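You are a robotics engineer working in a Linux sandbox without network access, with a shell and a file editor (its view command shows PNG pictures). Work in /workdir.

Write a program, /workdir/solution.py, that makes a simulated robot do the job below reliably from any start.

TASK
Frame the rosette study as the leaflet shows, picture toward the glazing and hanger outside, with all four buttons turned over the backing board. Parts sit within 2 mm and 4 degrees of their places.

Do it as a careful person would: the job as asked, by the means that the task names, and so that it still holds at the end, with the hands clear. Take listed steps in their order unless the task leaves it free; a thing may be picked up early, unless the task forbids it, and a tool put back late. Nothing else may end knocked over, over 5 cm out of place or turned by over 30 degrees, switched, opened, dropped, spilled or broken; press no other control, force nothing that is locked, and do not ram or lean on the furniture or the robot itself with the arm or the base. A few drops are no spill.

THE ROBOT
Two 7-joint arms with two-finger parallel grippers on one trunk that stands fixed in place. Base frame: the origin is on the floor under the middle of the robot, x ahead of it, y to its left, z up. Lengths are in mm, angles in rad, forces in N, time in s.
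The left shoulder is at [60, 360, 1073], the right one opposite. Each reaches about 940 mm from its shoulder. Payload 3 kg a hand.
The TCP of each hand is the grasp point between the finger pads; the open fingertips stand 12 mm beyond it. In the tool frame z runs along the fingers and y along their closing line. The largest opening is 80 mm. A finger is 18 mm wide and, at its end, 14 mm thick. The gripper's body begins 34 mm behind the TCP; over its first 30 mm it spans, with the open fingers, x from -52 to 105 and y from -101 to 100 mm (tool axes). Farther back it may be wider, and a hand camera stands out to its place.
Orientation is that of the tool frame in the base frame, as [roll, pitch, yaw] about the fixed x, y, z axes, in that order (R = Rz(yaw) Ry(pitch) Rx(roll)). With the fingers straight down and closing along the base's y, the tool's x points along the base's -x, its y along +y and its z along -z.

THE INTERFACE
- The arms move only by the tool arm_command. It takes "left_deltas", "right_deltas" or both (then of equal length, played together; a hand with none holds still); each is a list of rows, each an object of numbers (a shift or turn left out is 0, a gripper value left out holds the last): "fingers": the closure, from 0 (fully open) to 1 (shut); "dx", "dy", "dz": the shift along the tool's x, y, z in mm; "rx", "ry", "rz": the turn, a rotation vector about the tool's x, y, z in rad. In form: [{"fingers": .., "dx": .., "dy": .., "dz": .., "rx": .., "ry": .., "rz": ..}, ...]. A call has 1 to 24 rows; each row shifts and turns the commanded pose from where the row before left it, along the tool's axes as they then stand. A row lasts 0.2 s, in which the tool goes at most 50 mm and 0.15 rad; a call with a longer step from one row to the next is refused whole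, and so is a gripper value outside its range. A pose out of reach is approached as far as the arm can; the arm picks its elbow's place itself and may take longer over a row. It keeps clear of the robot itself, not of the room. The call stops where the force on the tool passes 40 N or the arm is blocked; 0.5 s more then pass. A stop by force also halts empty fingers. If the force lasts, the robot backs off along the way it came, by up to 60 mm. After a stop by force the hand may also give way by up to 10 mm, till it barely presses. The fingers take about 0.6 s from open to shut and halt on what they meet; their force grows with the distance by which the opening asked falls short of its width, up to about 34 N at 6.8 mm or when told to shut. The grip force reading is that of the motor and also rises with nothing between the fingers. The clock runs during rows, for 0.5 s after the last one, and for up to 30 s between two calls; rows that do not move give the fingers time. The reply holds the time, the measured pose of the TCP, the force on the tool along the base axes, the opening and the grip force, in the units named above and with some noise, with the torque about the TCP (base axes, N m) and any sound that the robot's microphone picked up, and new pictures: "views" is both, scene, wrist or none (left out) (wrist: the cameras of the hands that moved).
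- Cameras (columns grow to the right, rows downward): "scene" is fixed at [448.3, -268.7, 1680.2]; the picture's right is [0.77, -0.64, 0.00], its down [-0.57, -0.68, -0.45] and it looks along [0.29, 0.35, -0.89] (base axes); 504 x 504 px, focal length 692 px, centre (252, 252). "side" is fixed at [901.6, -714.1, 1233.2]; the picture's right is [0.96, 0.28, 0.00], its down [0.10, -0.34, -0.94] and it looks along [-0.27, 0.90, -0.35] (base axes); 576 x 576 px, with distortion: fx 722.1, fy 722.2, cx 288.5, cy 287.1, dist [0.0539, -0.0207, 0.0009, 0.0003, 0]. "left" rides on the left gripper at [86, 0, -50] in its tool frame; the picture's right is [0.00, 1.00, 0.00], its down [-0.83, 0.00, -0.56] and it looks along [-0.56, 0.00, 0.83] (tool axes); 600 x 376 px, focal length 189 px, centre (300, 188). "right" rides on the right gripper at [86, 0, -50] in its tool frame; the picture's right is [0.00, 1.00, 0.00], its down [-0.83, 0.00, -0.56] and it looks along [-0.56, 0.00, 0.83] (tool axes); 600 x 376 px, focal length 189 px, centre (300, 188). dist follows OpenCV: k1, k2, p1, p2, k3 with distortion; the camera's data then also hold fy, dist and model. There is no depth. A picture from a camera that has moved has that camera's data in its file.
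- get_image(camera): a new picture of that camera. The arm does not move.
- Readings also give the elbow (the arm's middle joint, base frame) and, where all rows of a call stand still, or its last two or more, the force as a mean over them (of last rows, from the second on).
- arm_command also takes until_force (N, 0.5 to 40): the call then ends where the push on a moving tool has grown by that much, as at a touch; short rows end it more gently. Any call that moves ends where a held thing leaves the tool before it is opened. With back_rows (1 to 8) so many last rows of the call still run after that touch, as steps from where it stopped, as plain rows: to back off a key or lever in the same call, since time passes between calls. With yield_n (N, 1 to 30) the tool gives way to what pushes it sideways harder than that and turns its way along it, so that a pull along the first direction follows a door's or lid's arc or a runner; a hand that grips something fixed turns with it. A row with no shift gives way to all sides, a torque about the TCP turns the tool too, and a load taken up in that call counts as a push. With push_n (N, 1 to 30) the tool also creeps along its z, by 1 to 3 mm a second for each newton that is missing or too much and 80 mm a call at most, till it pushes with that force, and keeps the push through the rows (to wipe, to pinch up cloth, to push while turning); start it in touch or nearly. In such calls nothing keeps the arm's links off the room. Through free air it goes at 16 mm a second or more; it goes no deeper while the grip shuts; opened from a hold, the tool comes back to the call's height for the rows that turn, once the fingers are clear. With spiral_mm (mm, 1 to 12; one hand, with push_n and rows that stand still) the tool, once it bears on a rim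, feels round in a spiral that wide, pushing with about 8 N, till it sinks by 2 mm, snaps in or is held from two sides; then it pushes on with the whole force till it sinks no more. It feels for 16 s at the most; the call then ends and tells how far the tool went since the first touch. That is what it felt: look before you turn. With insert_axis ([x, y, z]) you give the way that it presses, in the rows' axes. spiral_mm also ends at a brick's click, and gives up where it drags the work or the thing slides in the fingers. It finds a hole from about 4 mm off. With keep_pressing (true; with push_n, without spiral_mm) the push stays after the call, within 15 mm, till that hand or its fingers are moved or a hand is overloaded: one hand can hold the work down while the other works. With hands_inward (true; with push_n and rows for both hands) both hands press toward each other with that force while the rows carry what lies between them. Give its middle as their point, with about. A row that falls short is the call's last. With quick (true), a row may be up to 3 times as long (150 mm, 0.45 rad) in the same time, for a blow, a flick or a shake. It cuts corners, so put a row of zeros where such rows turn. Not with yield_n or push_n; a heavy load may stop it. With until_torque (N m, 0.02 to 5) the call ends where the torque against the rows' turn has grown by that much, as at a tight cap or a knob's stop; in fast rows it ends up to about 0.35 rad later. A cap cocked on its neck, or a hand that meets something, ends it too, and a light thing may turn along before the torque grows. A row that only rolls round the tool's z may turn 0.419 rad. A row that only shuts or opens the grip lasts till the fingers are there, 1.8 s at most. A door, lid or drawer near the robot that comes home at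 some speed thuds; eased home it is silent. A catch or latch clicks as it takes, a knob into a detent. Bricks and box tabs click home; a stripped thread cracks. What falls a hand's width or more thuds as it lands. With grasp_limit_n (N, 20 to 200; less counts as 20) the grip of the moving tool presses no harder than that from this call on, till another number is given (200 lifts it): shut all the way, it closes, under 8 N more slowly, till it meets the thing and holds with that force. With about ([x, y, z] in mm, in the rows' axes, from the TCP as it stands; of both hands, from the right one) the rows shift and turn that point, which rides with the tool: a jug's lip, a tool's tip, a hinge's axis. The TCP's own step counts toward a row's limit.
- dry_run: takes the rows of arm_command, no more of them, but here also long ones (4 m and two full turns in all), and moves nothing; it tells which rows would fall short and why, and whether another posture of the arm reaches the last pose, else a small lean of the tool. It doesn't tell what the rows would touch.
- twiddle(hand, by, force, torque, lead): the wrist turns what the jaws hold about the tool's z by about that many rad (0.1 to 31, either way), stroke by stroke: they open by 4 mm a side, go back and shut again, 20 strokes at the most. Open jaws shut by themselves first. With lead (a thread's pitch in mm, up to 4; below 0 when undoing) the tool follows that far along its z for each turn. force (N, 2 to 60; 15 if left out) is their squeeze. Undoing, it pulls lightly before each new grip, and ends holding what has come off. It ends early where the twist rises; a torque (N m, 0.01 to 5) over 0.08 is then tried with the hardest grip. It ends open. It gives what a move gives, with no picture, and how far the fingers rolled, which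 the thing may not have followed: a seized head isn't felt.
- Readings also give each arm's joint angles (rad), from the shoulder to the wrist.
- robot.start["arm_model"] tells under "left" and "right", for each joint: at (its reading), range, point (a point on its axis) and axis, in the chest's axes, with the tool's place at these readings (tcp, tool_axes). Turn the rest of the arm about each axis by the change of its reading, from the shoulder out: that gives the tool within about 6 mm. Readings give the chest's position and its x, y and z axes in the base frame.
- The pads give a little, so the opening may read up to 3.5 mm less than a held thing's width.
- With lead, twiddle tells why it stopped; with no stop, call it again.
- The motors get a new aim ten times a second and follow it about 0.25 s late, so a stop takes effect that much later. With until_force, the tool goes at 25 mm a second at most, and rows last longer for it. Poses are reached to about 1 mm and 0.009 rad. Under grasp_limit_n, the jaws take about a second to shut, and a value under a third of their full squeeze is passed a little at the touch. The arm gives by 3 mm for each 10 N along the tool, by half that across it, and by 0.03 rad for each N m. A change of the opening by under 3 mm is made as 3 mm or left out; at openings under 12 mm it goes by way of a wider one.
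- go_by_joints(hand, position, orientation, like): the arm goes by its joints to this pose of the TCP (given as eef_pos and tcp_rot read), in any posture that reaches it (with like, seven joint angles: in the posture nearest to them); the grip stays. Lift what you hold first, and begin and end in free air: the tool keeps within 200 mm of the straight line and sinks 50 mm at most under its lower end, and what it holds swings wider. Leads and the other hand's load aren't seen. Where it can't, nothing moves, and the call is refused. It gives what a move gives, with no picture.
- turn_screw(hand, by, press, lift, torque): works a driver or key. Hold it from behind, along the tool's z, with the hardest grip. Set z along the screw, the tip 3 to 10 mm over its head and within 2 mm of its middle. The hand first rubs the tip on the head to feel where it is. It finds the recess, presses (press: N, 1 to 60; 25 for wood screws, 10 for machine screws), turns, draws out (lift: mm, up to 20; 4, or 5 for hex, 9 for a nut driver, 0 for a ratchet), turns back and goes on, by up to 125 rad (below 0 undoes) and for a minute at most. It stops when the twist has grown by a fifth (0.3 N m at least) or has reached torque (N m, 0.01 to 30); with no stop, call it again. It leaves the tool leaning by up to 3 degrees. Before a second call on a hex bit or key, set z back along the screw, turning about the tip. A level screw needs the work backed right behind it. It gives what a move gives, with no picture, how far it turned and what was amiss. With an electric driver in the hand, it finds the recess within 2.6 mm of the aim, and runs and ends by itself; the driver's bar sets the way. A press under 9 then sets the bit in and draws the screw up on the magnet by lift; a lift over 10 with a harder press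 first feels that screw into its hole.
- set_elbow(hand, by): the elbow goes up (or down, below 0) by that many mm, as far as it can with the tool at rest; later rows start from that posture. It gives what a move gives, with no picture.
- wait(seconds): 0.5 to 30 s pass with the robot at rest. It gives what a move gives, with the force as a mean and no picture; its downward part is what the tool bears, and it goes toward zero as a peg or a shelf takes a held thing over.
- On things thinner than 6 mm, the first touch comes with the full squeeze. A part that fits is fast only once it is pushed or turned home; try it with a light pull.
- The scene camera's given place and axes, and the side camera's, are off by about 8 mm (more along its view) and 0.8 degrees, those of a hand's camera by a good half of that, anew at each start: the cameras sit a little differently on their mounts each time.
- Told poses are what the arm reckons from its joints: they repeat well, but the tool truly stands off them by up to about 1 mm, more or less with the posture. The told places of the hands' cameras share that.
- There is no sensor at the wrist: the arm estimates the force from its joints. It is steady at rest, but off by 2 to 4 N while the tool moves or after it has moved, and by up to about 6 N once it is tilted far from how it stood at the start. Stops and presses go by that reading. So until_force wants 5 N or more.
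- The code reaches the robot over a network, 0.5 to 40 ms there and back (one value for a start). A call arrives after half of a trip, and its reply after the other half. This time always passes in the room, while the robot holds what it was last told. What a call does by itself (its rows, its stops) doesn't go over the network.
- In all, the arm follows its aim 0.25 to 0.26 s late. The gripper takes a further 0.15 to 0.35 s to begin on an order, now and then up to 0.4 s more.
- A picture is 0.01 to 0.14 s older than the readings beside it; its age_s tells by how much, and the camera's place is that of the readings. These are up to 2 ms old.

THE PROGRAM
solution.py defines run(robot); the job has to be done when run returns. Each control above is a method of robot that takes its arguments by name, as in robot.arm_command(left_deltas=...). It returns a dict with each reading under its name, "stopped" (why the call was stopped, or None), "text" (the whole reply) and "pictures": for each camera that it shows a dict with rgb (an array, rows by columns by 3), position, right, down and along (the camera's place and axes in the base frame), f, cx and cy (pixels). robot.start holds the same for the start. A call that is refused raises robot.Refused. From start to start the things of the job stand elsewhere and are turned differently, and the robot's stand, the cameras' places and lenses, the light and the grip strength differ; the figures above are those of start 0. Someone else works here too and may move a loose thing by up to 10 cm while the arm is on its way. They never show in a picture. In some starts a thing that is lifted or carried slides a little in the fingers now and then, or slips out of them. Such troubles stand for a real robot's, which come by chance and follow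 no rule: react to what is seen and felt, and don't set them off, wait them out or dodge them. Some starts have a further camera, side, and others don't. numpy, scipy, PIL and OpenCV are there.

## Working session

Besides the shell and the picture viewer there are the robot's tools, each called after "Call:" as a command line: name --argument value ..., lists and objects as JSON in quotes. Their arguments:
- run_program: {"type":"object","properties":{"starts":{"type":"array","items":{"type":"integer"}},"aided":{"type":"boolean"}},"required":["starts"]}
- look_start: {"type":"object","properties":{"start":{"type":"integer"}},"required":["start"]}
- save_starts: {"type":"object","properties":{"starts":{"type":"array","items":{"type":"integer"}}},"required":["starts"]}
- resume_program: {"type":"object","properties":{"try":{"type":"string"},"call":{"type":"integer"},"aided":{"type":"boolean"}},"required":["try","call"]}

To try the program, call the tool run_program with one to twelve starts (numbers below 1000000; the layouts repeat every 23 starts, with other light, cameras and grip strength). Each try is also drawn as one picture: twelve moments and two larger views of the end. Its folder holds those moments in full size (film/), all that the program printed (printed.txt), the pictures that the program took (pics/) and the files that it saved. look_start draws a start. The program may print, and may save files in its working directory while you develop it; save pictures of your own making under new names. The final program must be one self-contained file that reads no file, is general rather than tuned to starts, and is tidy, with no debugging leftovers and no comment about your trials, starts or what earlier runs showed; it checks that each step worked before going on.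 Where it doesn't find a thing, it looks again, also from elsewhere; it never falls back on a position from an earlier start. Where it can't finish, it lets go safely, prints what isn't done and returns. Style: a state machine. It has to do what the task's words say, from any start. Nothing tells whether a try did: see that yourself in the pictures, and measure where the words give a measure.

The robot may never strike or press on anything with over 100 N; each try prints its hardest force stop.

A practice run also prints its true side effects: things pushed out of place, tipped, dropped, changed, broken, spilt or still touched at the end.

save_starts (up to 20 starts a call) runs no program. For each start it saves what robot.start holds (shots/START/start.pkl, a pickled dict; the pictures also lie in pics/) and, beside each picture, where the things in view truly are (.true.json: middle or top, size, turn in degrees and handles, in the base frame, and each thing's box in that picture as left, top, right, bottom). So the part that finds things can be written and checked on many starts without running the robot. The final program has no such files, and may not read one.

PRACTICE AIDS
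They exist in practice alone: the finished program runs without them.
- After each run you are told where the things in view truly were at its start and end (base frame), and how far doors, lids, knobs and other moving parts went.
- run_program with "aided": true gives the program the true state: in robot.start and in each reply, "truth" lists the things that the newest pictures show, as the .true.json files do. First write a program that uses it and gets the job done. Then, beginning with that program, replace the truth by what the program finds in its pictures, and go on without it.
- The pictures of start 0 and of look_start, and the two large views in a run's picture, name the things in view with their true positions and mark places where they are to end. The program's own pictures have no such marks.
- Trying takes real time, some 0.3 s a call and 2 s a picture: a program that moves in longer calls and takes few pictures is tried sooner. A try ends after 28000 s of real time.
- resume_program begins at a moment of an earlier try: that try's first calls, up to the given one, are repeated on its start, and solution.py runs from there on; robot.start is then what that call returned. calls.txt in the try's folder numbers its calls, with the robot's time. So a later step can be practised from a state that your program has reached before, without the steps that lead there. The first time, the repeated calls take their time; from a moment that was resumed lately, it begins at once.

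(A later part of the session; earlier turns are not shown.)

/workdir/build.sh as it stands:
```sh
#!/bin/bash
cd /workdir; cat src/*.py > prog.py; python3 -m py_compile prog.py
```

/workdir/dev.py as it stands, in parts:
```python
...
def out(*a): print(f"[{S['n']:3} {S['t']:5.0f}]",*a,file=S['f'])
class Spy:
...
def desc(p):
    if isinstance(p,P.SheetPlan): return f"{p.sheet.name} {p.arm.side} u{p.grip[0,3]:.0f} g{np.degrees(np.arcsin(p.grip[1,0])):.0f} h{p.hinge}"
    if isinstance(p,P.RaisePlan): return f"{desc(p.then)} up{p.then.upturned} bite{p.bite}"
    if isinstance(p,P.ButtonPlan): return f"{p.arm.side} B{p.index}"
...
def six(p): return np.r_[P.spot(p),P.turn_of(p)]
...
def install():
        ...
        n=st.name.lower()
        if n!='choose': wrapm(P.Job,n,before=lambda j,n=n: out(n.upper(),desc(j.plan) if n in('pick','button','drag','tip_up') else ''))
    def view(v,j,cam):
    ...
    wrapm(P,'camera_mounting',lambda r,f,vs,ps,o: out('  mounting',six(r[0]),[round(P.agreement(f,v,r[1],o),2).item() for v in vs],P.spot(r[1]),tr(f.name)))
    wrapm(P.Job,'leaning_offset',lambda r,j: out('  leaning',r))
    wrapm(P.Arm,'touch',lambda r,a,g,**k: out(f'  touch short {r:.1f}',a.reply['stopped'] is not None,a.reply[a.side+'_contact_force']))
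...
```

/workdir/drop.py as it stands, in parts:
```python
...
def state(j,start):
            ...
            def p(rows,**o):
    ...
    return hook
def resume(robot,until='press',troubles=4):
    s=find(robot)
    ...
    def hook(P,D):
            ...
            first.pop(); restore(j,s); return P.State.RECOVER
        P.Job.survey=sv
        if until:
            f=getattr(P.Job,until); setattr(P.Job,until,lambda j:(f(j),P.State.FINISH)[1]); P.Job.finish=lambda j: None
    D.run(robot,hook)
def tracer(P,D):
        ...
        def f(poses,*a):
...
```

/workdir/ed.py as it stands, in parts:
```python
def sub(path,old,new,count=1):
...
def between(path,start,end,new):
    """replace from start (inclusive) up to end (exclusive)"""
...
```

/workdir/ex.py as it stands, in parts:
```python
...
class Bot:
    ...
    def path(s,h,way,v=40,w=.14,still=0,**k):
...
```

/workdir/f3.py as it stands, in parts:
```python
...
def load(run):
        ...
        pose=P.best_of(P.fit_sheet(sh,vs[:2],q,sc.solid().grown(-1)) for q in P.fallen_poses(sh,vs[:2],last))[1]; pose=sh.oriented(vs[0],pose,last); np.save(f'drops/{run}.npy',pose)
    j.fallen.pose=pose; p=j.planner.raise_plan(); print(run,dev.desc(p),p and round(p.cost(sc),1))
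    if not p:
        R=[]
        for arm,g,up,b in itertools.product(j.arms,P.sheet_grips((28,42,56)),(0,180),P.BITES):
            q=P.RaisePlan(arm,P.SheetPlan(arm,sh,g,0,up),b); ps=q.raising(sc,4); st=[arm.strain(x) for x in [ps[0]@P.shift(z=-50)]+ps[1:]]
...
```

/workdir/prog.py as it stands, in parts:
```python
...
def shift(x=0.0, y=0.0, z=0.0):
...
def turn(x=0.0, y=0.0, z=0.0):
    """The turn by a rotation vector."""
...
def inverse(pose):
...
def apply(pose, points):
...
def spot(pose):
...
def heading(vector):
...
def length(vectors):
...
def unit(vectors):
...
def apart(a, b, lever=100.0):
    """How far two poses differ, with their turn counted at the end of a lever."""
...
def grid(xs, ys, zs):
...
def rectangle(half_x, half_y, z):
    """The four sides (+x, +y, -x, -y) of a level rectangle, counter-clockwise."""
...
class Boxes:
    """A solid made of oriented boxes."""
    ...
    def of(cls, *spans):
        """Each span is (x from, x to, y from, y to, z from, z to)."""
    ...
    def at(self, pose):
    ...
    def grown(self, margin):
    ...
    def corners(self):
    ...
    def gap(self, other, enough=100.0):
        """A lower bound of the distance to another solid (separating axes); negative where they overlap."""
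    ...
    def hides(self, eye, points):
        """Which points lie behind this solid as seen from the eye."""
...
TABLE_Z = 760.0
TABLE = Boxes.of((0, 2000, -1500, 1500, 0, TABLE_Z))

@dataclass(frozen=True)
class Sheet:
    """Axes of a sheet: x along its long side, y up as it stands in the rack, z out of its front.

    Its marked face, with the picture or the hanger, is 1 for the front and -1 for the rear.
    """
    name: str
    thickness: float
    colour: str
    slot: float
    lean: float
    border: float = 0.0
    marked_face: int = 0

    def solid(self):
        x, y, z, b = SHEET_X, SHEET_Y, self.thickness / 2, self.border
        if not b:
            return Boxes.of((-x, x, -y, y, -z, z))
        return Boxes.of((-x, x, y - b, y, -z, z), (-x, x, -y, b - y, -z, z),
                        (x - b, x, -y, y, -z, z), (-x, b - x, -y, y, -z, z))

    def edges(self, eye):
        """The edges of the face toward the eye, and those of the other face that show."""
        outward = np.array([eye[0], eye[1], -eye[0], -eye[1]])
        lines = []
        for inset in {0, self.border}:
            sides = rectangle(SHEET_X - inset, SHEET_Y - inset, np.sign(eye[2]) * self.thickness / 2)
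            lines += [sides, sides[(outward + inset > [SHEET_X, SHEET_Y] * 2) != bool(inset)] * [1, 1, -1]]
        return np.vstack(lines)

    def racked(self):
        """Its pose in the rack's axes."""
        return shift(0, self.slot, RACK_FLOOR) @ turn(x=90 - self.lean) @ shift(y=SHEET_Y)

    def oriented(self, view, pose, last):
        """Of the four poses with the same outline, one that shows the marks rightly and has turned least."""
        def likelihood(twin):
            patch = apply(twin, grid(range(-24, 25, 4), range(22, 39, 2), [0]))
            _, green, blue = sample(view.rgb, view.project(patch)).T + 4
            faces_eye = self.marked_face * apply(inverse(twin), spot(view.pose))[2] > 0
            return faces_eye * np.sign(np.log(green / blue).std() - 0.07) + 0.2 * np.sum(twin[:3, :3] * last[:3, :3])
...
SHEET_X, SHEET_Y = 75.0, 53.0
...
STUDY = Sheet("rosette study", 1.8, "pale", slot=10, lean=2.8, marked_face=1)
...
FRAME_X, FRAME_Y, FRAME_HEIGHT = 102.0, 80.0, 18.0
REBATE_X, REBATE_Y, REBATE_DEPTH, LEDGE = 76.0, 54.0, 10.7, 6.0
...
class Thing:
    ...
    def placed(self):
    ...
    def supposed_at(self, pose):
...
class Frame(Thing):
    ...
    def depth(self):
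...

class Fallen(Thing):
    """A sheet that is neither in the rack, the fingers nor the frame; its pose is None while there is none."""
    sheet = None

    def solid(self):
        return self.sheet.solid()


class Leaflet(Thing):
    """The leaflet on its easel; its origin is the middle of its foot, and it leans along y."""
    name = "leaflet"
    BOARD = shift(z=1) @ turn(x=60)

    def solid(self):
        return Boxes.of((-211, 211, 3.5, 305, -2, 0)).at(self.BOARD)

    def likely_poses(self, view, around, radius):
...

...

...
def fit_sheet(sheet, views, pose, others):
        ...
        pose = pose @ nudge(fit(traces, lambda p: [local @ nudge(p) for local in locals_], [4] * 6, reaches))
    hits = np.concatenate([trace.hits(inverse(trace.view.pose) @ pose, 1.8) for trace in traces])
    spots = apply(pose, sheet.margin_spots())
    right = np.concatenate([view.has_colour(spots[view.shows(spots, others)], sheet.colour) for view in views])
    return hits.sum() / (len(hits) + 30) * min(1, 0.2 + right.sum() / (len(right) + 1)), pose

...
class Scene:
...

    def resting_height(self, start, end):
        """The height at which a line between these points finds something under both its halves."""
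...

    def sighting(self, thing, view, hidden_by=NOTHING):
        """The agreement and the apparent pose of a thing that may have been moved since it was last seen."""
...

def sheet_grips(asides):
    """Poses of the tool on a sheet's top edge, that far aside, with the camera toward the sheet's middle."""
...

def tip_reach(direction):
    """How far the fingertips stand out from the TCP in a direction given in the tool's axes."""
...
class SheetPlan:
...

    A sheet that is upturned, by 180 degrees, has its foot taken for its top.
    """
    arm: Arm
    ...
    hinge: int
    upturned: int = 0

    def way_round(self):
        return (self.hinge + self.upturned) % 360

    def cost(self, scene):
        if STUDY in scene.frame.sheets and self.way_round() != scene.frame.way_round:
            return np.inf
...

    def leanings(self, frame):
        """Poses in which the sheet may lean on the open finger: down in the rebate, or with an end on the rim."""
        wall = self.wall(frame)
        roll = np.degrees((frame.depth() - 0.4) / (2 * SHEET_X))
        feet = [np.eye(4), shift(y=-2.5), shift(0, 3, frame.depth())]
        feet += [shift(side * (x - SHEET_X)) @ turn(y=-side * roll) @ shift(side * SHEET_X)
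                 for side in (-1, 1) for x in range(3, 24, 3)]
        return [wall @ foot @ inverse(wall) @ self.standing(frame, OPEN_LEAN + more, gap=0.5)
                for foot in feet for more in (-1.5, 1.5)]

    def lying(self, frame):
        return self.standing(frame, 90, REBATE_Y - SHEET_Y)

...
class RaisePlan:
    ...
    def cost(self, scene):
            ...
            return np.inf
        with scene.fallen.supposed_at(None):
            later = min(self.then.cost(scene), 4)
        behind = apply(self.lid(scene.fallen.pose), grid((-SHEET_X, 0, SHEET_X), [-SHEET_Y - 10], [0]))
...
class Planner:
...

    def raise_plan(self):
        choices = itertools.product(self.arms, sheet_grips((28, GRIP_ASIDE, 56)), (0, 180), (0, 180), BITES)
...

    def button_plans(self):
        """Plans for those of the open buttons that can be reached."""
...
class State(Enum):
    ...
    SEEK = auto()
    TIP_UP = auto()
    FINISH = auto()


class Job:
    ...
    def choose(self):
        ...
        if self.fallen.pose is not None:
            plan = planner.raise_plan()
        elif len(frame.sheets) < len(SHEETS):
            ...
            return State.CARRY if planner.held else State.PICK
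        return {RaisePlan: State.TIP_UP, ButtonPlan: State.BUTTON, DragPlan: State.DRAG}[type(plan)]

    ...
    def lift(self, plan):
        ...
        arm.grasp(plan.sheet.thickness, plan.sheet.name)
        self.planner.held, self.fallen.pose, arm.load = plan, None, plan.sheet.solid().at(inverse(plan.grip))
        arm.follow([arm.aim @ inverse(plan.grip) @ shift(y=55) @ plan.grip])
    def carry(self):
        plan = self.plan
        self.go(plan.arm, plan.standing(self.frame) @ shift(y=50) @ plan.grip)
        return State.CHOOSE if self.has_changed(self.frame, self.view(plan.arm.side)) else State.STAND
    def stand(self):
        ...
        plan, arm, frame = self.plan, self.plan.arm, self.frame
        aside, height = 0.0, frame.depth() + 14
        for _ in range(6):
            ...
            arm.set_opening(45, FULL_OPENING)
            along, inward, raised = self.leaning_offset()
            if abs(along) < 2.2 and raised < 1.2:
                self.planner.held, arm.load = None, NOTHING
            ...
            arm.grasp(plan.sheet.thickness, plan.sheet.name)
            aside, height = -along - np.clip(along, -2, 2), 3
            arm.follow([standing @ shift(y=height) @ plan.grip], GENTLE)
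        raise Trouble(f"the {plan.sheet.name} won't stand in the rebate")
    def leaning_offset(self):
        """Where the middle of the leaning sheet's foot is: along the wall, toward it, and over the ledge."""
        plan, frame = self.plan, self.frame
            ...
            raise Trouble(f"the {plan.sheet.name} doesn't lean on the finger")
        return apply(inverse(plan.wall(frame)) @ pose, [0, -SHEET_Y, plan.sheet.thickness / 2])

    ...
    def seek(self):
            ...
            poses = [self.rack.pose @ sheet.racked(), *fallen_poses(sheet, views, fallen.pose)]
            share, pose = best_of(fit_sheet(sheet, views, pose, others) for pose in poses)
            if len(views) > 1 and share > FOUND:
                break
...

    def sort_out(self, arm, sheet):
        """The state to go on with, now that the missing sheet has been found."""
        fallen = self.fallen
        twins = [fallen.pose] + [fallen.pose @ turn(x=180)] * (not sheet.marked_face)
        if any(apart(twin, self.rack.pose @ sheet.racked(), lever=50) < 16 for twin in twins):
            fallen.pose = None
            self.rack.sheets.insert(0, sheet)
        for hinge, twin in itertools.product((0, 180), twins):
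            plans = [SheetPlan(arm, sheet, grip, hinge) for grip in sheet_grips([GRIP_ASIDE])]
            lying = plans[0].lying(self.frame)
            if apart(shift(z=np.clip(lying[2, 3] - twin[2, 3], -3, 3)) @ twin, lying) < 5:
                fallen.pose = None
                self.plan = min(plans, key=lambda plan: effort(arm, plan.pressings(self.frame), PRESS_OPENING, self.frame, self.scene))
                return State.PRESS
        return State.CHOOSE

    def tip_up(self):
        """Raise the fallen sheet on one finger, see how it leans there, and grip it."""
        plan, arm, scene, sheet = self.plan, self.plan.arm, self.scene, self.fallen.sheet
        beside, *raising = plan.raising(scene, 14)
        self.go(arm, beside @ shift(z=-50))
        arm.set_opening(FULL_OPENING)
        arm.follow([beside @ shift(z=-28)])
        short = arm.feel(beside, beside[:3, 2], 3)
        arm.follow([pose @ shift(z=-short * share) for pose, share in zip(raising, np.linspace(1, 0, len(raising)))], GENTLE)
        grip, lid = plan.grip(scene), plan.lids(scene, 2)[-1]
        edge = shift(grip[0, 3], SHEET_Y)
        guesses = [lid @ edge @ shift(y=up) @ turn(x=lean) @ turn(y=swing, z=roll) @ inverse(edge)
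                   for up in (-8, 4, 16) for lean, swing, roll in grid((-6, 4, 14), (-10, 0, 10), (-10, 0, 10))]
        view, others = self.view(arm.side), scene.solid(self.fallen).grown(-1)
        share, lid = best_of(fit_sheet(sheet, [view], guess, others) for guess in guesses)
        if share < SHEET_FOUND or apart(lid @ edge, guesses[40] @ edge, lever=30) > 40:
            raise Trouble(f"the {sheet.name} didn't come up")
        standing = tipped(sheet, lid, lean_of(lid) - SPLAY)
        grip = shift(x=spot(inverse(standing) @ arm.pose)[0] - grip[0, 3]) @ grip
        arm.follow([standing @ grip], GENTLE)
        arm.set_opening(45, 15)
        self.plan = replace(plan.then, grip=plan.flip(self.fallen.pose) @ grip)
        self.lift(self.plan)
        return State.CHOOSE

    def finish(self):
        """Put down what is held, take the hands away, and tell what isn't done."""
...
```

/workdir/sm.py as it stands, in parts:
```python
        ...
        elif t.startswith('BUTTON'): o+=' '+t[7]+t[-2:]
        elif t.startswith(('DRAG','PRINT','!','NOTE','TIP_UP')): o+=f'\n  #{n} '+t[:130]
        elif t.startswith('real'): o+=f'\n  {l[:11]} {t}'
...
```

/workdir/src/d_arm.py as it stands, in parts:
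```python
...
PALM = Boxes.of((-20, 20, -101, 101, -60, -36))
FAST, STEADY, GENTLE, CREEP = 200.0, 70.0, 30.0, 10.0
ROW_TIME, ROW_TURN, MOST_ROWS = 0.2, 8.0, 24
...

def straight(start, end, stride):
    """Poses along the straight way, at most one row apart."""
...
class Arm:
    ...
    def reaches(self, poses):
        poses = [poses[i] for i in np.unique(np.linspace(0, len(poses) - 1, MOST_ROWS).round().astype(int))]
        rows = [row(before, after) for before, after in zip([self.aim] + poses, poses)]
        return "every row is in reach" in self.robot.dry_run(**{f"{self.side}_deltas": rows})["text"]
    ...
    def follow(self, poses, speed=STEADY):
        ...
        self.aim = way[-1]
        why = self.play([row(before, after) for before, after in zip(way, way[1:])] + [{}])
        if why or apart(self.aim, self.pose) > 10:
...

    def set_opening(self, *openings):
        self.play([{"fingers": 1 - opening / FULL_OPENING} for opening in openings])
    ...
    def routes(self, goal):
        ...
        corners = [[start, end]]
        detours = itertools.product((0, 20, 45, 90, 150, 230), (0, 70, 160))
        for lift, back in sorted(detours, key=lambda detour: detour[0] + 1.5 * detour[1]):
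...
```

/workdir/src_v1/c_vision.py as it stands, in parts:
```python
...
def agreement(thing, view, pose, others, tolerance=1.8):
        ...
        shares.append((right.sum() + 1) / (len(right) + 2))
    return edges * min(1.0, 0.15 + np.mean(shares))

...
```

```bash
cd /workdir && python3 - <<'E'
from ed import *
sub('d',"(0, 20, 45, 90, 150, 230), (0, 70, 160))","(0, 20, 45, 90, 150, 230), (0, 25, 70, 160))")
between('e','    def resting_height','    def sighting','''    def resting_line(self, start, end):
        """The ends of an edge between these points once it has sunk onto what is under it."""
        points, ground = np.linspace(start, end, 21), np.full(21, TABLE_Z)
        under = self.solid(self.fallen).grown(1).at(shift(z=-1))
        for sunk in np.arange(points[:, 2].max() - TABLE_Z, 0, -1):
            probes = points - [0, 0, sunk]
            ground = np.where(under.hides(start + [0, 0, 1e5], probes), np.maximum(ground, probes[:, 2]), ground)
        slopes = np.outer(np.arange(-40, 41), np.linspace(-0.5, 0.5, 21))
        heights = min(slopes + (ground - slopes).max(1, keepdims=True), key=lambda line: line.mean() + 0.01 * np.ptp(line))
        return np.column_stack([points[:, :2], heights])[[0, -1]]

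''')
between('f','    def leanings','        return [wall @ foot','''    def leanings(self, frame):
        """Poses in which the sheet may lean on the open finger: down in the rebate, or with an end on the rim.

        While the frame is empty, the other end may then have sunk through its window.
        """
        wall = self.wall(frame)
        feet = [np.eye(4), shift(y=-2.5), shift(0, 3, frame.depth())]
        for side, x, sunk in itertools.product((-1, 1), range(3, 24, 3), (0, FRAME_HEIGHT - REBATE_DEPTH)):
            if not sunk or (x > LEDGE and not frame.sheets):
                roll = np.degrees((frame.depth() + 1.2 * sunk - 0.4) / (2 * SHEET_X))
                feet.append(shift(side * (x - SHEET_X), 0, -sunk) @ turn(y=-side * roll) @ shift(side * SHEET_X))
''')
between('f','@dataclass\nclass RaisePlan','@dataclass\nclass ButtonPlan','''@dataclass
class RaisePlan:
    """One finger tips the fallen sheet up to that lean, where it can be gripped for the plan that follows.

    The bite is the finger's tilt and its overlap with the sheet's edge at the start.
    """
    arm: Arm
    then: SheetPlan
    bite: tuple
    lean: float

    def cost(self, scene):
        start, *rest = self.raising(scene, 4)
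        strain = max(map(self.arm.strain, (start @ shift(z=-50), *rest)))
        around, body = scene.solid(scene.fallen) + TABLE, HAND.grown(LEAST_GAP) + fingers(FULL_OPENING)
        if strain >= 1 or any(body.at(pose).gap(around, 1) < -1.5 for pose in (start, *rest)):
            return np.inf
        if min(body.at(start).gap(scene.fallen.placed(), 1), JAW_SWEEP.at(rest[-1]).gap(around, 1)) < 0:
            return np.inf
        with scene.fallen.supposed_at(None):
            later = min(self.then.cost(scene), 4)
        lid = self.lid(scene.fallen.pose)
        behind = apply(lid, grid((-SHEET_X, 0, SHEET_X), [-SHEET_Y - 10], [0]))
        return (strain ** 2 + later + BITES.index(self.bite) ** 2 / 8 + abs(self.then.grip[0, 3]) / 60
                + lean_of(lid) / 90 + 3 * np.mean(~scene.table.bare(behind)))

    def flip(self, pose):
        return turn(y=0 if pose[2, 2] < 0 else 180)

    def lid(self, pose):
        """The sheet's pose with y toward the edge to be raised and z downward."""
        return pose @ turn(z=self.then.upturned) @ self.flip(pose)

    def lids(self, scene, count):
        """The sheet's poses on its way up, while its foot sinks onto what is under it."""
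        lid = self.lid(scene.fallen.pose)
        foot = apply(lid, [0, -SHEET_Y, 0])
        rest = min(scene.fallen.beds, key=lambda ends: length(ends.mean(0) - foot))
        along = unit(rest[1] - rest[0])
        swing = np.degrees(np.cross(lid[:3, 0], along * np.sign(along @ lid[:3, 0])))
        leans = np.linspace(lean_of(lid), min(self.lean, lean_of(lid) - 8), count)
        return [tipped(self.then.sheet, shift(*foot + share * (rest.mean(0) - foot)) @ turn(*share * swing)
                       @ shift(*-foot) @ lid, lean)
                for share, lean in zip(np.linspace(0, 2, count).clip(max=1), leans)]

    def raising(self, scene, count):
        """The open hand's poses, from just beside the sheet's edge till the sheet leans on the finger."""
        lids, (tilt, overlap) = self.lids(scene, count), self.bite
        grip = self.flip(scene.fallen.pose) @ self.then.grip
        stages = np.linspace((max(SPLAY, lean_of(lids[0]) - tilt), overlap), (SPLAY, 16), count)
        poses = [propping(self.then.sheet, lid, grip, *stage) for lid, stage in zip(lids, stages)]
        return [poses[0] @ shift(y=4 * np.sign(poses[0][:, 1] @ lids[0][:, 1]))] + poses


@dataclass
class SlidePlan:
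    """Both fingertips press on a sheet that has fallen onto the frame, and slide it over the rebate."""
    arm: Arm
    yaw: int = field(repr=False)
    start: np.ndarray = field(repr=False)
    goal: np.ndarray = field(repr=False)

    def cost(self, scene):
        way = apart(self.start, self.goal)
        if way > 60 or scene.fallen.placed().corners()[:, 2].min() < self.goal[2, 3] - 5:
            return np.inf
        return 1.2 + way / 30 + effort(self.arm, self.stroke(), PRESS_OPENING, scene.fallen, scene, least=-20)

    def stroke(self):
        """The hand's poses on the sheet, as it lies and once it is over its place."""
        on = self.start @ turn(z=self.yaw) @ shift(z=-FINGERTIP - 1)
        over = shift(*spot(self.goal)[:2]) @ turn(z=heading(self.goal[:, 0]) - heading(self.start[:, 0]))
        return on, over @ shift(*-spot(self.start)[:2]) @ on


''')
sub('f',"effort(self.arm, self.stroke(), PRESS_OPENING, scene.fallen, scene, least=-20)","effort(self.arm, self.stroke(), PRESS_OPENING, scene.frame, scene)")
sub('f',"        return 1.2 + way / 30 +","        with scene.fallen.supposed_at(None):\n            return 1.2 + way / 30 +")
between('f','    def raise_plan','    def button_plans','''    def places_of(self, sheet):
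        """The poses in which the sheet may lie in the frame, by the way round."""
        frame = self.scene.frame
        ways = [frame.way_round] if STUDY in frame.sheets else [0, 180]
        return {way: SheetPlan(self.working, sheet, np.eye(4), way).lying(frame) for way in ways}

    def rescue_plan(self):
        """A way to get the fallen sheet back into the fingers, or into the frame from where it is."""
        fallen, sheet = self.scene.fallen, self.scene.fallen.sheet
        fallen.beds = [self.scene.resting_line(*apply(fallen.pose, side)) for side in rectangle(SHEET_X, SHEET_Y, 0)[1::2]]
        thens = [SheetPlan(arm, sheet, grip, hinge, upturned) for arm in self.arms for grip in sheet_grips((14, 35, 56))
                 for hinge in (0, 180) for upturned in (0, 180)]
        raises = [RaisePlan(then.arm, then, bite, lean) for then in thens for bite in BITES for lean in (OPEN_LEAN, 55)]
        slides = [SlidePlan(arm, yaw, start, goal) for arm in self.arms for yaw in range(0, 360, 90)
                  for start in fallen.twins() for goal in self.places_of(sheet).values()]
        return self.best(raises + slides)

''')
sub('d',"FAST, STEADY","JAW_SWEEP = Boxes.of((-9, 9, -40, 40, -8, 12))\nFAST, STEADY")
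between('b','class Fallen','class Leaflet','''class Fallen(Thing):
    """A sheet that is neither in the rack, the fingers nor the frame; its pose is None while there is none.

    Its beds are the lines on which its two long edges would come to rest.
    """
    sheet, beds = None, ()

    def solid(self):
        return self.sheet.solid()

    def twins(self):
        """Its pose and, if its faces are alike, the same turned over."""
        return [self.pose] + [self.pose @ turn(x=180)] * (not self.sheet.marked_face)


''')
between('g','    def sort_out','    def finish','''    def sort_out(self, arm, sheet):
        """The state to go on with, now that the missing sheet has been found."""
        fallen, frame = self.fallen, self.frame
        for twin in fallen.twins():
            if apart(twin, self.rack.pose @ sheet.racked(), lever=50) < 16:
                fallen.pose = None
                self.rack.sheets.insert(0, sheet)
            for way_round, lying in self.planner.places_of(sheet).items():
                if apart(shift(z=np.clip(lying[2, 3] - twin[2, 3], -2, 2)) @ twin, lying) < 4:
                    fallen.pose = None
                    self.plan = min((SheetPlan(arm, sheet, grip, way_round) for grip in sheet_grips([GRIP_ASIDE])),
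                                    key=lambda plan: effort(arm, plan.pressings(frame), 0, frame, self.scene))
                    return State.PRESS
        return State.CHOOSE

    def tip_up(self):
        """Raise the fallen sheet on one finger, and grip it."""
        plan, arm = self.plan, self.plan.arm
        beside, *raising = plan.raising(self.scene, 14)
        self.go(arm, beside @ shift(z=-50))
        arm.set_opening(FULL_OPENING)
        arm.follow([beside @ shift(z=-28)])
        early = max(0.0, arm.feel(beside, beside[:3, 2], leeway=3))
        arm.follow([pose @ shift(z=-up) for pose, up in zip(raising, np.linspace(early, 0, len(raising)))], GENTLE)
        arm.set_opening(45, 15)
        self.lift(plan.then)
        return State.CHOOSE

    def slide(self):
        """Slide the fallen sheet over the rebate under light pressure, so that it drops in."""
        arm, (on, over) = self.plan.arm, self.plan.stroke()
        self.planner.failures[repr(self.plan)] += 1
        self.go(arm, shift(z=50) @ on)
        arm.set_opening(PRESS_OPENING)
        arm.follow([shift(z=8) @ on])
        arm.feel(shift(z=-6) @ on, DOWN[:3, 2], leeway=10)
        arm.wipe(shift(z=arm.aim[2, 3] - on[2, 3]) @ over)
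        arm.follow([shift(z=40) @ arm.aim])
        return State.SEEK

''')
sub('d','''    def set_opening(self''','''    def wipe(self, goal):
        """Creep to the goal while pressing lightly on what the fingertips touch."""
        self.play(rows_along([self.aim] + straight(self.aim, goal, CREEP * ROW_TIME)), push_n=TOUCH_FORCE)
        self.aim = self.pose

    def set_opening(self''')
sub('d','def straight(','''def rows_along(poses):
    return [row(before, after) for before, after in zip(poses, poses[1:])]


def straight(''')
sub('d',"[row(before, after) for before, after in zip(way, way[1:])]","rows_along(way)",2)
sub('d',"[row(before, after) for before, after in zip([self.aim] + poses, poses)]","rows_along([self.aim] + poses)")
sub('g',"plan = planner.raise_plan()","plan = planner.rescue_plan()")
sub('g',"    TIP_UP = auto()\n","    TIP_UP = auto()\n    SLIDE = auto()\n")
sub('g',"        return {RaisePlan: State.TIP_UP, ButtonPlan: State.BUTTON, DragPlan: State.DRAG}[type(plan)]","        return {ButtonPlan: State.BUTTON, DragPlan: State.DRAG,\n                RaisePlan: State.TIP_UP, SlidePlan: State.SLIDE}[type(plan)]")
sub('g',"            along, inward, raised = self.leaning_offset()\n","            corners = self.leaning_offset()\n            along, _, raised = corners.mean(0)\n")
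sub('g',"-along - np.clip(along, -2, 2), 3\n","-along - np.clip(along, -2, 2), 3 - min(0.0, *corners[:, 2])\n")
sub('g',"Where the middle of the leaning sheet's foot is:","Where the corners of the leaning sheet's foot are:")
sub('g',"[0, -SHEET_Y, plan.sheet.thickness / 2])","grid((-SHEET_X, SHEET_X), [-SHEET_Y], [plan.sheet.thickness / 2]))")
sub('g',"""            share, pose = best_of(fit_sheet(sheet, views, pose, others) for pose in poses)
""","""            fits = [fit_sheet(sheet, views, pose, others) for pose in poses]
            share, pose = best_of((share * scene.is_vacant(pose), pose) for share, pose in fits)
""")
sub('e','    def resting_line','''    def is_vacant(self, pose):
        """Whether a sheet in this pose is neither one of those in the rack nor a part of the leaflet."""
        nearest = min((length(spot(self.rack.pose @ sheet.racked()) - spot(pose)) for sheet in self.rack.sheets), default=99)
        return nearest > 12 and Boxes.of((-40, 40, -25, 25, 0, 0)).at(pose).gap(self.leaflet.placed()) > 5

    def resting_line''')
sub('c',"""    hits = np.concatenate([trace.hits(inverse(trace.view.pose) @ pose, 1.8) for trace in traces])
""","""    hits = np.concatenate([trace.hits(inverse(trace.view.pose) @ pose, 1.8) for trace in traces])
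    lengthwise = np.concatenate([abs(trace.directions[:, 0]) > 0.7 for trace in traces])
    edges = np.sqrt(np.prod([hits[part].sum() / (part.sum() + 15) for part in (lengthwise, ~lengthwise)]))
""")
sub('c',"return hits.sum() / (len(hits) + 30) * min(1","return edges * min(1")
sub('dev.py',"lambda r,j: out('  leaning',r)","lambda r,j: out('  leaning',r.mean(0))")
sub('dev.py',"bite{p.bite}\"","bite{p.bite} {p.lean}\"\n    if isinstance(p,P.SlidePlan): return f'{p.arm.side} yaw{p.yaw} by {six(P.inverse(p.start)@p.goal)}'")
sub('dev.py',"'drag','tip_up')","'drag','tip_up','slide')")
sub('sm.py',"'TIP_UP')","'TIP_UP','SLIDE')")
sub('f3.py',"raise_plan()","rescue_plan()"); sub('f3.py',"up),b)","up),b,55)")
E
./build.sh; python3 c1.py 024 | cut -c1-150; time python3 f3.py 024_start{1,2,5,9,10,11,13,16,19} 016_start{14,15,17,18,20,21,22,23,24,28,29}
```

```text
024_start1  pane edge -270 in [ 81.  93. 106. 119. 130. 141.] foot z [63. 63. 63. 63. 62. 68.]
024_start10 mount edge -270 in [107. 107. 108. 108. 118. 126. 132. 136. 138. 137. 133. 126. 118. 108.  97.] foot z [71. 71. 71. 71. 67. 62. 57. 53. 49
024_start11 mount edge -275 in [138. 142. 145. 147. 146.] foot z [57. 49. 46. 48. 56.]
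024_start13  pane edge -265 in [ 79.  82.  87.  92.  99. 106. 113. 118. 122. 125. 126. 126.] foot z [101. 139. 139. 139. 133. 124. 119. 118. 122. 131.
024_start16  pane edge -265 in [ 61.  66.  70.  75.  79.  92. 104.] foot z [63. 63. 63. 63. 63. 62. 68.]
024_start19 study edge -265 in [150. 150. 158. 164. 168. 170. 168. 164. 157. 148. 137. 125. 119. 119.] foot z [ 90. 143. 140. 135. 130. 126. 123. 122.
024_start2  pane edge -270 in [ 98. 104. 117. 131. 144. 150. 154. 156. 155. 152. 146. 138. 128. 118. 118.] foot z [101. 139. 139. 139. 139. 134. 128. 
024_start3 mount edge -265 in [128. 113.  98.  95. 105. 114. 123. 129. 134.] foot z [71. 71. 71. 65. 56. 52. 54. 62. 76.]
024_start5 study edge -285 in [173. 153. 134. 114.  95. 107. 119. 131. 142. 151. 154.] foot z [63. 63. 63. 63. 63. 55. 50. 49. 53. 62. 59.]
024_start6  pane edge -270 in [ 77.  84.  98. 111. 123. 130. 136. 139. 141. 139. 136. 130. 122. 118. 118.] foot z [101. 139. 139. 139. 136. 131. 126. 
024_start7  pane edge -270 in [ 81.  91. 100. 110. 120. 134. 147.] foot z [63. 63. 63. 63. 63. 61. 68.]
024_start9  pane edge -265 in [ 72.  81.  99. 118. 136. 136.] foot z [101. 138. 139. 141. 144.  84.]
024_start1 glazing pane left u-56 g-15 h180 up0 bite(25, 12) 42.5 4.6
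024_start2 NoneType None
    glazing pane right u-28 g15 h0 up0 bite(30, 20) 55 [61. 52. 48. 44. 40.] [-5. -5. -4. -2.  1.] [ 5.  1. -4. -8. -9.]
    glazing pane right u-28 g15 h0 up0 bite(25, 12) 55 [60. 51. 47. 44. 40.] [3. 3. 2. 1. 1.] [ 5.  1. -4. -8. -9.]
024_start5 NoneType None
    rosette study right u-56 g0 h0 up180 bite(30, 20) 55 [ 6. 20. 15.  7.  0.] [  8.   5.  -5. -13. -20.] [9. 9. 9. 6. 2.]
    rosette study right u-56 g0 h0 up180 bite(25, 12) 55 [ 3. 17. 14.  6.  0.] [  9.   9.  -1. -12. -20.] [9. 9. 9. 7. 2.]
024_start9 glazing pane left u14 g0 h0 up180 bite(25, 12) 42.5 2.2
024_start10 window mount right u-14 g0 h0 up0 bite(30, 20) 42.5 0.6
024_start11 NoneType None
    window mount right u-56 g15 h0 up180 bite(3, -0.5) 55 [14. 36. 57. 73. 88.] [8. 4. 9. 9. 9.] [-1. -1.  9.  9.  9.]
    window mount right u-42 g15 h0 up180 bite(3, -0.5) 55 [12. 34. 53. 68. 81.] [6. 5. 9. 9. 9.] [-1. -1.  9.  9.  9.]
024_start13 glazing pane right u-14 g-15 h0 up0 bite(30, 20) 42.5 1.3
024_start16 glazing pane left u14 g0 h0 up180 bite(30, 20) 42.5 1.3
024_start19 rosette study right u-14 g0 h0 up0 bite(30, 20) 42.5 0.7
016_start14 window mount right u14 g0 h180 up180 bite(20, 7) 42.5 2.1
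016_start15 backing board left u-14 g0 h0 up0 bite(25, 12) 42.5 1.3
016_start17 left yaw90 by [ 10. -12.   5.   3.   2.   2.] 2.0
016_start18 window mount right u-14 g-15 h180 up180 bite(30, 20) 42.5 2.0
016_start20 window mount right u14 g0 h180 up0 bite(30, 20) 55 2.4
016_start21 window mount left u56 g0 h0 up180 bite(25, 12) 42.5 2.1
016_start22 backing board left u-35 g0 h180 up0 bite(20, 7) 42.5 2.3
016_start23 glazing pane left u-14 g0 h0 up0 bite(20, 7) 42.5 1.8
016_start24 window mount left u-35 g0 h180 up0 bite(20, 7) 42.5 2.1
016_start28 glazing pane right u-14 g15 h0 up180 bite(20, 7) 42.5 1.8
016_start29 window mount right u14 g0 h180 up0 bite(30, 20) 42.5 3.5
real	1m5.445s
user	1m4.914s
sys	0m0.632s
```

```bash
cd /workdir && python3 - <<'E'
from ed import *
sub('f','''    A sheet that is upturned, by 180 degrees, has its foot taken for its top.
''','''    A sheet that had fallen may be upturned by 180 degrees, and be held aside from the grip till it stands.
''')
sub('f','''    upturned: int = 0

''','''    upturned: int = 0
    aside: float = 0.0

    def hold(self):
        return shift(x=self.aside) @ self.grip

''')
sub('f',"abs(self.then.grip[0, 3]) / 60","abs(self.then.hold()[0, 3]) / 60")
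sub('f',"self.flip(scene.fallen.pose) @ self.then.grip","self.flip(scene.fallen.pose) @ self.then.hold()")
between('f',"        thens = [SheetPlan","        raises =",'''        choices = itertools.product(self.arms, sheet_grips(), (0, 180), (0, 180), (-1, -0.5, 0, 0.4))
        thens = [SheetPlan(arm, sheet, grip, hinge, upturned, share * grip[0, 3])
                 for arm, grip, hinge, upturned, share in choices]
''')
between('f','def sheet_grips','def tip_reach','''def sheet_grips():
    """Poses of the tool on a sheet's top edge, clear of the buttons, with the camera toward the sheet's middle."""
    return [shift(side * GRIP_ASIDE, SHEET_Y - GRIP_DEPTH) @ turn(x=90) @ turn(z=90 - 90 * side) @ turn(y=tilt)
            for tilt in (0, -15, 15, -30) for side in (1, -1)]


''')
sub('f',"""SheetPlan(arm, sheet, grip, way_round)
                         for arm in self.arms for grip in sheet_grips([GRIP_ASIDE]))""","SheetPlan(arm, sheet, grip, way_round) for arm in self.arms for grip in sheet_grips())")
sub('g',"sheet_grips([GRIP_ASIDE])","sheet_grips()")
sub('g',"plan.sheet.solid().at(inverse(plan.grip))","plan.sheet.solid().at(inverse(plan.hold()))")
sub('g',"shift(y=50) @ plan.grip)","shift(y=50) @ plan.hold())")
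sub('g',"aside, height = 0.0,","aside, height = plan.aside,")
sub('dev.py',"u{p.grip[0,3]:.0f}","u{p.hold()[0,3]:.0f}")
sub('f3.py',"P.sheet_grips((28,42,56))","P.sheet_grips()")
sub('drop.py',"        P.Job.survey=sv\n","        P.Job.survey=sv\n        if trace: tracer(P,D)\n")
sub('drop.py',"until='press',troubles=4)","until='press',troubles=4,trace=True)")
E
./build.sh; python3 f3.py 024_start{10,13,16,19} 016_start{17,28}
cat > solution.py <<'E'
import sys; sys.path.insert(0,'/workdir')
import drop
def run(robot): drop.resume(robot)
E
python3 - <<'E'
import pickle,glob
print([(f[9:-10],pickle.load(open(f,'rb'))['n']) for f in sorted(glob.glob('runs/024*/state.pkl'))])
E
```

```text
024_start10 window mount right u0 g0 h0 up0 bite(30, 20) 42.5 0.4
024_start13 glazing pane right u0 g-15 h0 up0 bite(30, 20) 42.5 1.1
024_start16 glazing pane left u0 g0 h0 up180 bite(30, 20) 42.5 1.1
024_start19 rosette study right u0 g0 h0 up0 bite(30, 20) 42.5 0.4
016_start17 left yaw90 by [ 10. -12.   5.   3.   2.   2.] 2.0
016_start28 glazing pane right u0 g15 h0 up180 bite(25, 12) 42.5 1.2
[('start1', 30), ('start10', 65), ('start11', 64), ('start13', 31), ('start16', 34), ('start19', 101), ('start2', 31), ('start3', 65), ('start5', 99), ('start6', 31), ('start7', 30), ('start9', 30)]
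```

```bash
cd /workdir && ls && cat solution.py && cat drop.py && wc -l src/*.py prog.py && cat build.sh && cat devsol.py
```

```text
__pycache__
b1.py
b10.py
b2.py
b3.py
b4.py
b5.py
b6.py
b7.py
b8.py
b9.py
build.sh
c1.py
dbg.py
dev.py
devsol.py
drop.py
drops
ed.py
ex.py
f1.py
f2.py
f3.py
g1.py
m2.py
m3.py
m4.py
m5.py
meas.py
mkset.py
mont.py
o.sh
pics
prog.py
r1.py
runs
s1.py
s2.py
shots
sm.py
solution.py
src
src_v1
src_v2
src_v3
start0
t.py
t1.py
t2.py
t3.py
t4.py
truth.py
v
import sys; sys.path.insert(0,'/workdir')
import drop
def run(robot): drop.resume(robot)
"""practice only: lets a sheet go at a random moment of the carry, takes views, saves the job's state for resume."""
import sys,pickle,zlib,glob
import numpy as np
import dev as D, prog as P
def state(j,start):
    h=j.planner.held; p=h or j.plan
    return dict(start={k:v for k,v in start.items() if k!='pictures'},poses=[t.pose for t in j.scene.things],nf=len(j.frame.sheets),nr=len(j.rack.sheets),turned=j.frame.turned,ev=j.scene.table.evidence,
      mount=[a.mounting for a in j.arms],aim=[a.aim for a in j.arms],hinge=j.frame.way_round,plan=(j.arms.index(p.arm),P.SHEETS.index(p.sheet),p.grip,p.hinge),homes={j.scene.things.index(t):q for t,q in j.homes.items()},n=D.S['n'],eef=[a.pose for a in j.arms])
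def restore(j,s):
    for t,p in zip(j.scene.things,s['poses']): t.pose=p
    j.frame.sheets=list(P.SHEETS[:s['nf']]); j.rack.sheets=list(P.SHEETS[4-s['nr']:]); j.frame.turned=s['turned']; j.scene.table.evidence=s['ev']
    for a,m,aim in zip(j.arms,s['mount'],s['aim']): a.mounting=m; a.aim=a.pose
    a,k,g,h=s['plan']; j.plan=j.planner.held=P.SheetPlan(j.arms[a],P.SHEETS[k],g,h); j.frame.way_round=s['hinge']; j.planner.working=j.arms[a]
    j.homes={j.scene.things[i]:q for i,q in s['homes'].items()}
def find(robot):
    for f in glob.glob('/workdir/runs/*/state.pkl'):
        s=pickle.load(open(f,'rb'))
        if all(P.length(P.spot(e)-robot.start[h+'_eef_pos'])<2 for e,h in zip(s['eef'],('right','left'))): return s
def dropper(robot,stop=True,ks=(0,0,1,1,2,3),span=(0,1.15)):
    rng=np.random.default_rng(zlib.crc32(robot.start['pictures']['scene']['rgb'].tobytes()))
    k=rng.choice(ks); share=rng.uniform(*span); done=[]
    def hook(P,D):
        carry=P.Job.carry
        def c(j):
            if j.plan.sheet is not P.SHEETS[k] or done: return carry(j)
            arm=j.plan.arm; play=arm.play; done.append(1)
            def p(rows,**o):
                del arm.play
                i=min(int(share*len(rows)),len(rows)-1); rows=[dict(r) for r in (rows+[{},{}])[:i+3]]; rows[i]['fingers']=.85
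                D.out('NOTE drop',k,'row',i,round(share,2)); play(rows); arm.set_opening(0); arm.aim=arm.pose
                pickle.dump(state(j,robot.start),open('state.pkl','wb'))
                raise P.Trouble('the held thing left the tool')
            arm.play=p
            if not stop: return carry(j)
            try: carry(j)
            except P.Trouble: pass
            place=P.spot(arm.pose@P.inverse(j.plan.grip))*[1,1,0]+[0,0,800]; arm.load=P.NOTHING; j.planner.held=None
            arm.set_opening(80)
            for tw,aside in((70,40),(-70,-40)): j.overlook(arm,place,tw*arm.outward,aside)
            t=D.T[j.plan.sheet.name]; D.out('NOTE lies',t,'rack',P.apply(P.inverse(j.rack.pose),t['centre']),'frame',P.apply(P.inverse(j.frame.pose),t['centre']))
            return P.State.FINISH
        P.Job.carry=c
        if stop: P.Job.finish=lambda j: None
    return hook
def resume(robot,until='press',troubles=4,trace=True):
    s=find(robot)
    for k,v in s['start'].items(): robot.start.setdefault(k,v)
    def hook(P,D):
        survey=P.Job.survey; first=[1]; P.MOST_TROUBLES=troubles
        def sv(j):
            if not first: return survey(j)
            first.pop(); restore(j,s); return P.State.RECOVER
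        P.Job.survey=sv
        if trace: tracer(P,D)
        if until:
            f=getattr(P.Job,until); setattr(P.Job,until,lambda j:(f(j),P.State.FINISH)[1]); P.Job.finish=lambda j: None
    D.run(robot,hook)
def tracer(P,D):
    tip=P.Job.tip_up
    def t(j):
        arm=j.plan.arm; follow=arm.follow; name=j.fallen.sheet.name; lid=j.plan.lid(j.fallen.pose)
        base=P.shift(*P.spot(lid)[:2],760)@P.turn(z=P.heading(lid[:,0]))
        def show(tag):
            j.robot.get_image(camera=arm.side); q=D.T[name]
            c=P.apply(P.inverse(base),q['centre']); tipp=max((P.apply(P.inverse(base)@arm.pose,[0,s*40,12.4]) for s in(-1,1)),key=lambda p:-p[2])
            return f"{c.round().astype(int).tolist()} y{P.wrap(q['yaw']-P.heading(lid[:,0]),180):.0f} t{q['tilt']} f{tipp[1:].round().astype(int).tolist()}".replace(', ',',')
        def f(poses,*a):
            if len(poses)!=14 or not a or a[0]!=P.GENTLE: return follow(poses,*a)
            o=[show(0)]
            for part in (poses[:1],poses[1:3],poses[3:6],poses[6:10],poses[10:]): follow(part,*a); o.append(show(1))
            D.out('NOTE tr',' | '.join(o))
        arm.follow=f
        try: return tip(j)
        finally: del arm.follow
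    P.Job.tip_up=t
def trial(robot,troubles=5,trace=True,**k):
    h=dropper(robot,stop=False,**k)
    def hook(P,D):
        h(P,D); P.MOST_TROUBLES=troubles
        if trace: tracer(P,D)
        press=P.Job.press
        def pr(j):
            s=press(j)
            return P.State.FINISH if j.planner.failures.total() else s
        P.Job.press=pr; P.Job.finish=lambda j: None
        D.wrapm(P.Job,'sort_out',before=lambda j,a,s: D.out('NOTE lies rack',P.apply(P.inverse(j.rack.pose),P.spot(j.fallen.pose)).round(),'frame',P.apply(P.inverse(j.frame.pose),P.spot(j.fallen.pose)).round()))
    D.run(robot,hook)
   160 src/a_geometry.py
   276 src/b_things.py
   393 src/c_vision.py
   226 src/d_arm.py
    86 src/e_scene.py
   319 src/f_plans.py
   398 src/g_job.py
  1858 prog.py
  3716 total
#!/bin/bash
cd /workdir; cat src/*.py > prog.py; python3 -m py_compile prog.py
import sys; sys.path.insert(0,'/workdir')
from dev import run
```

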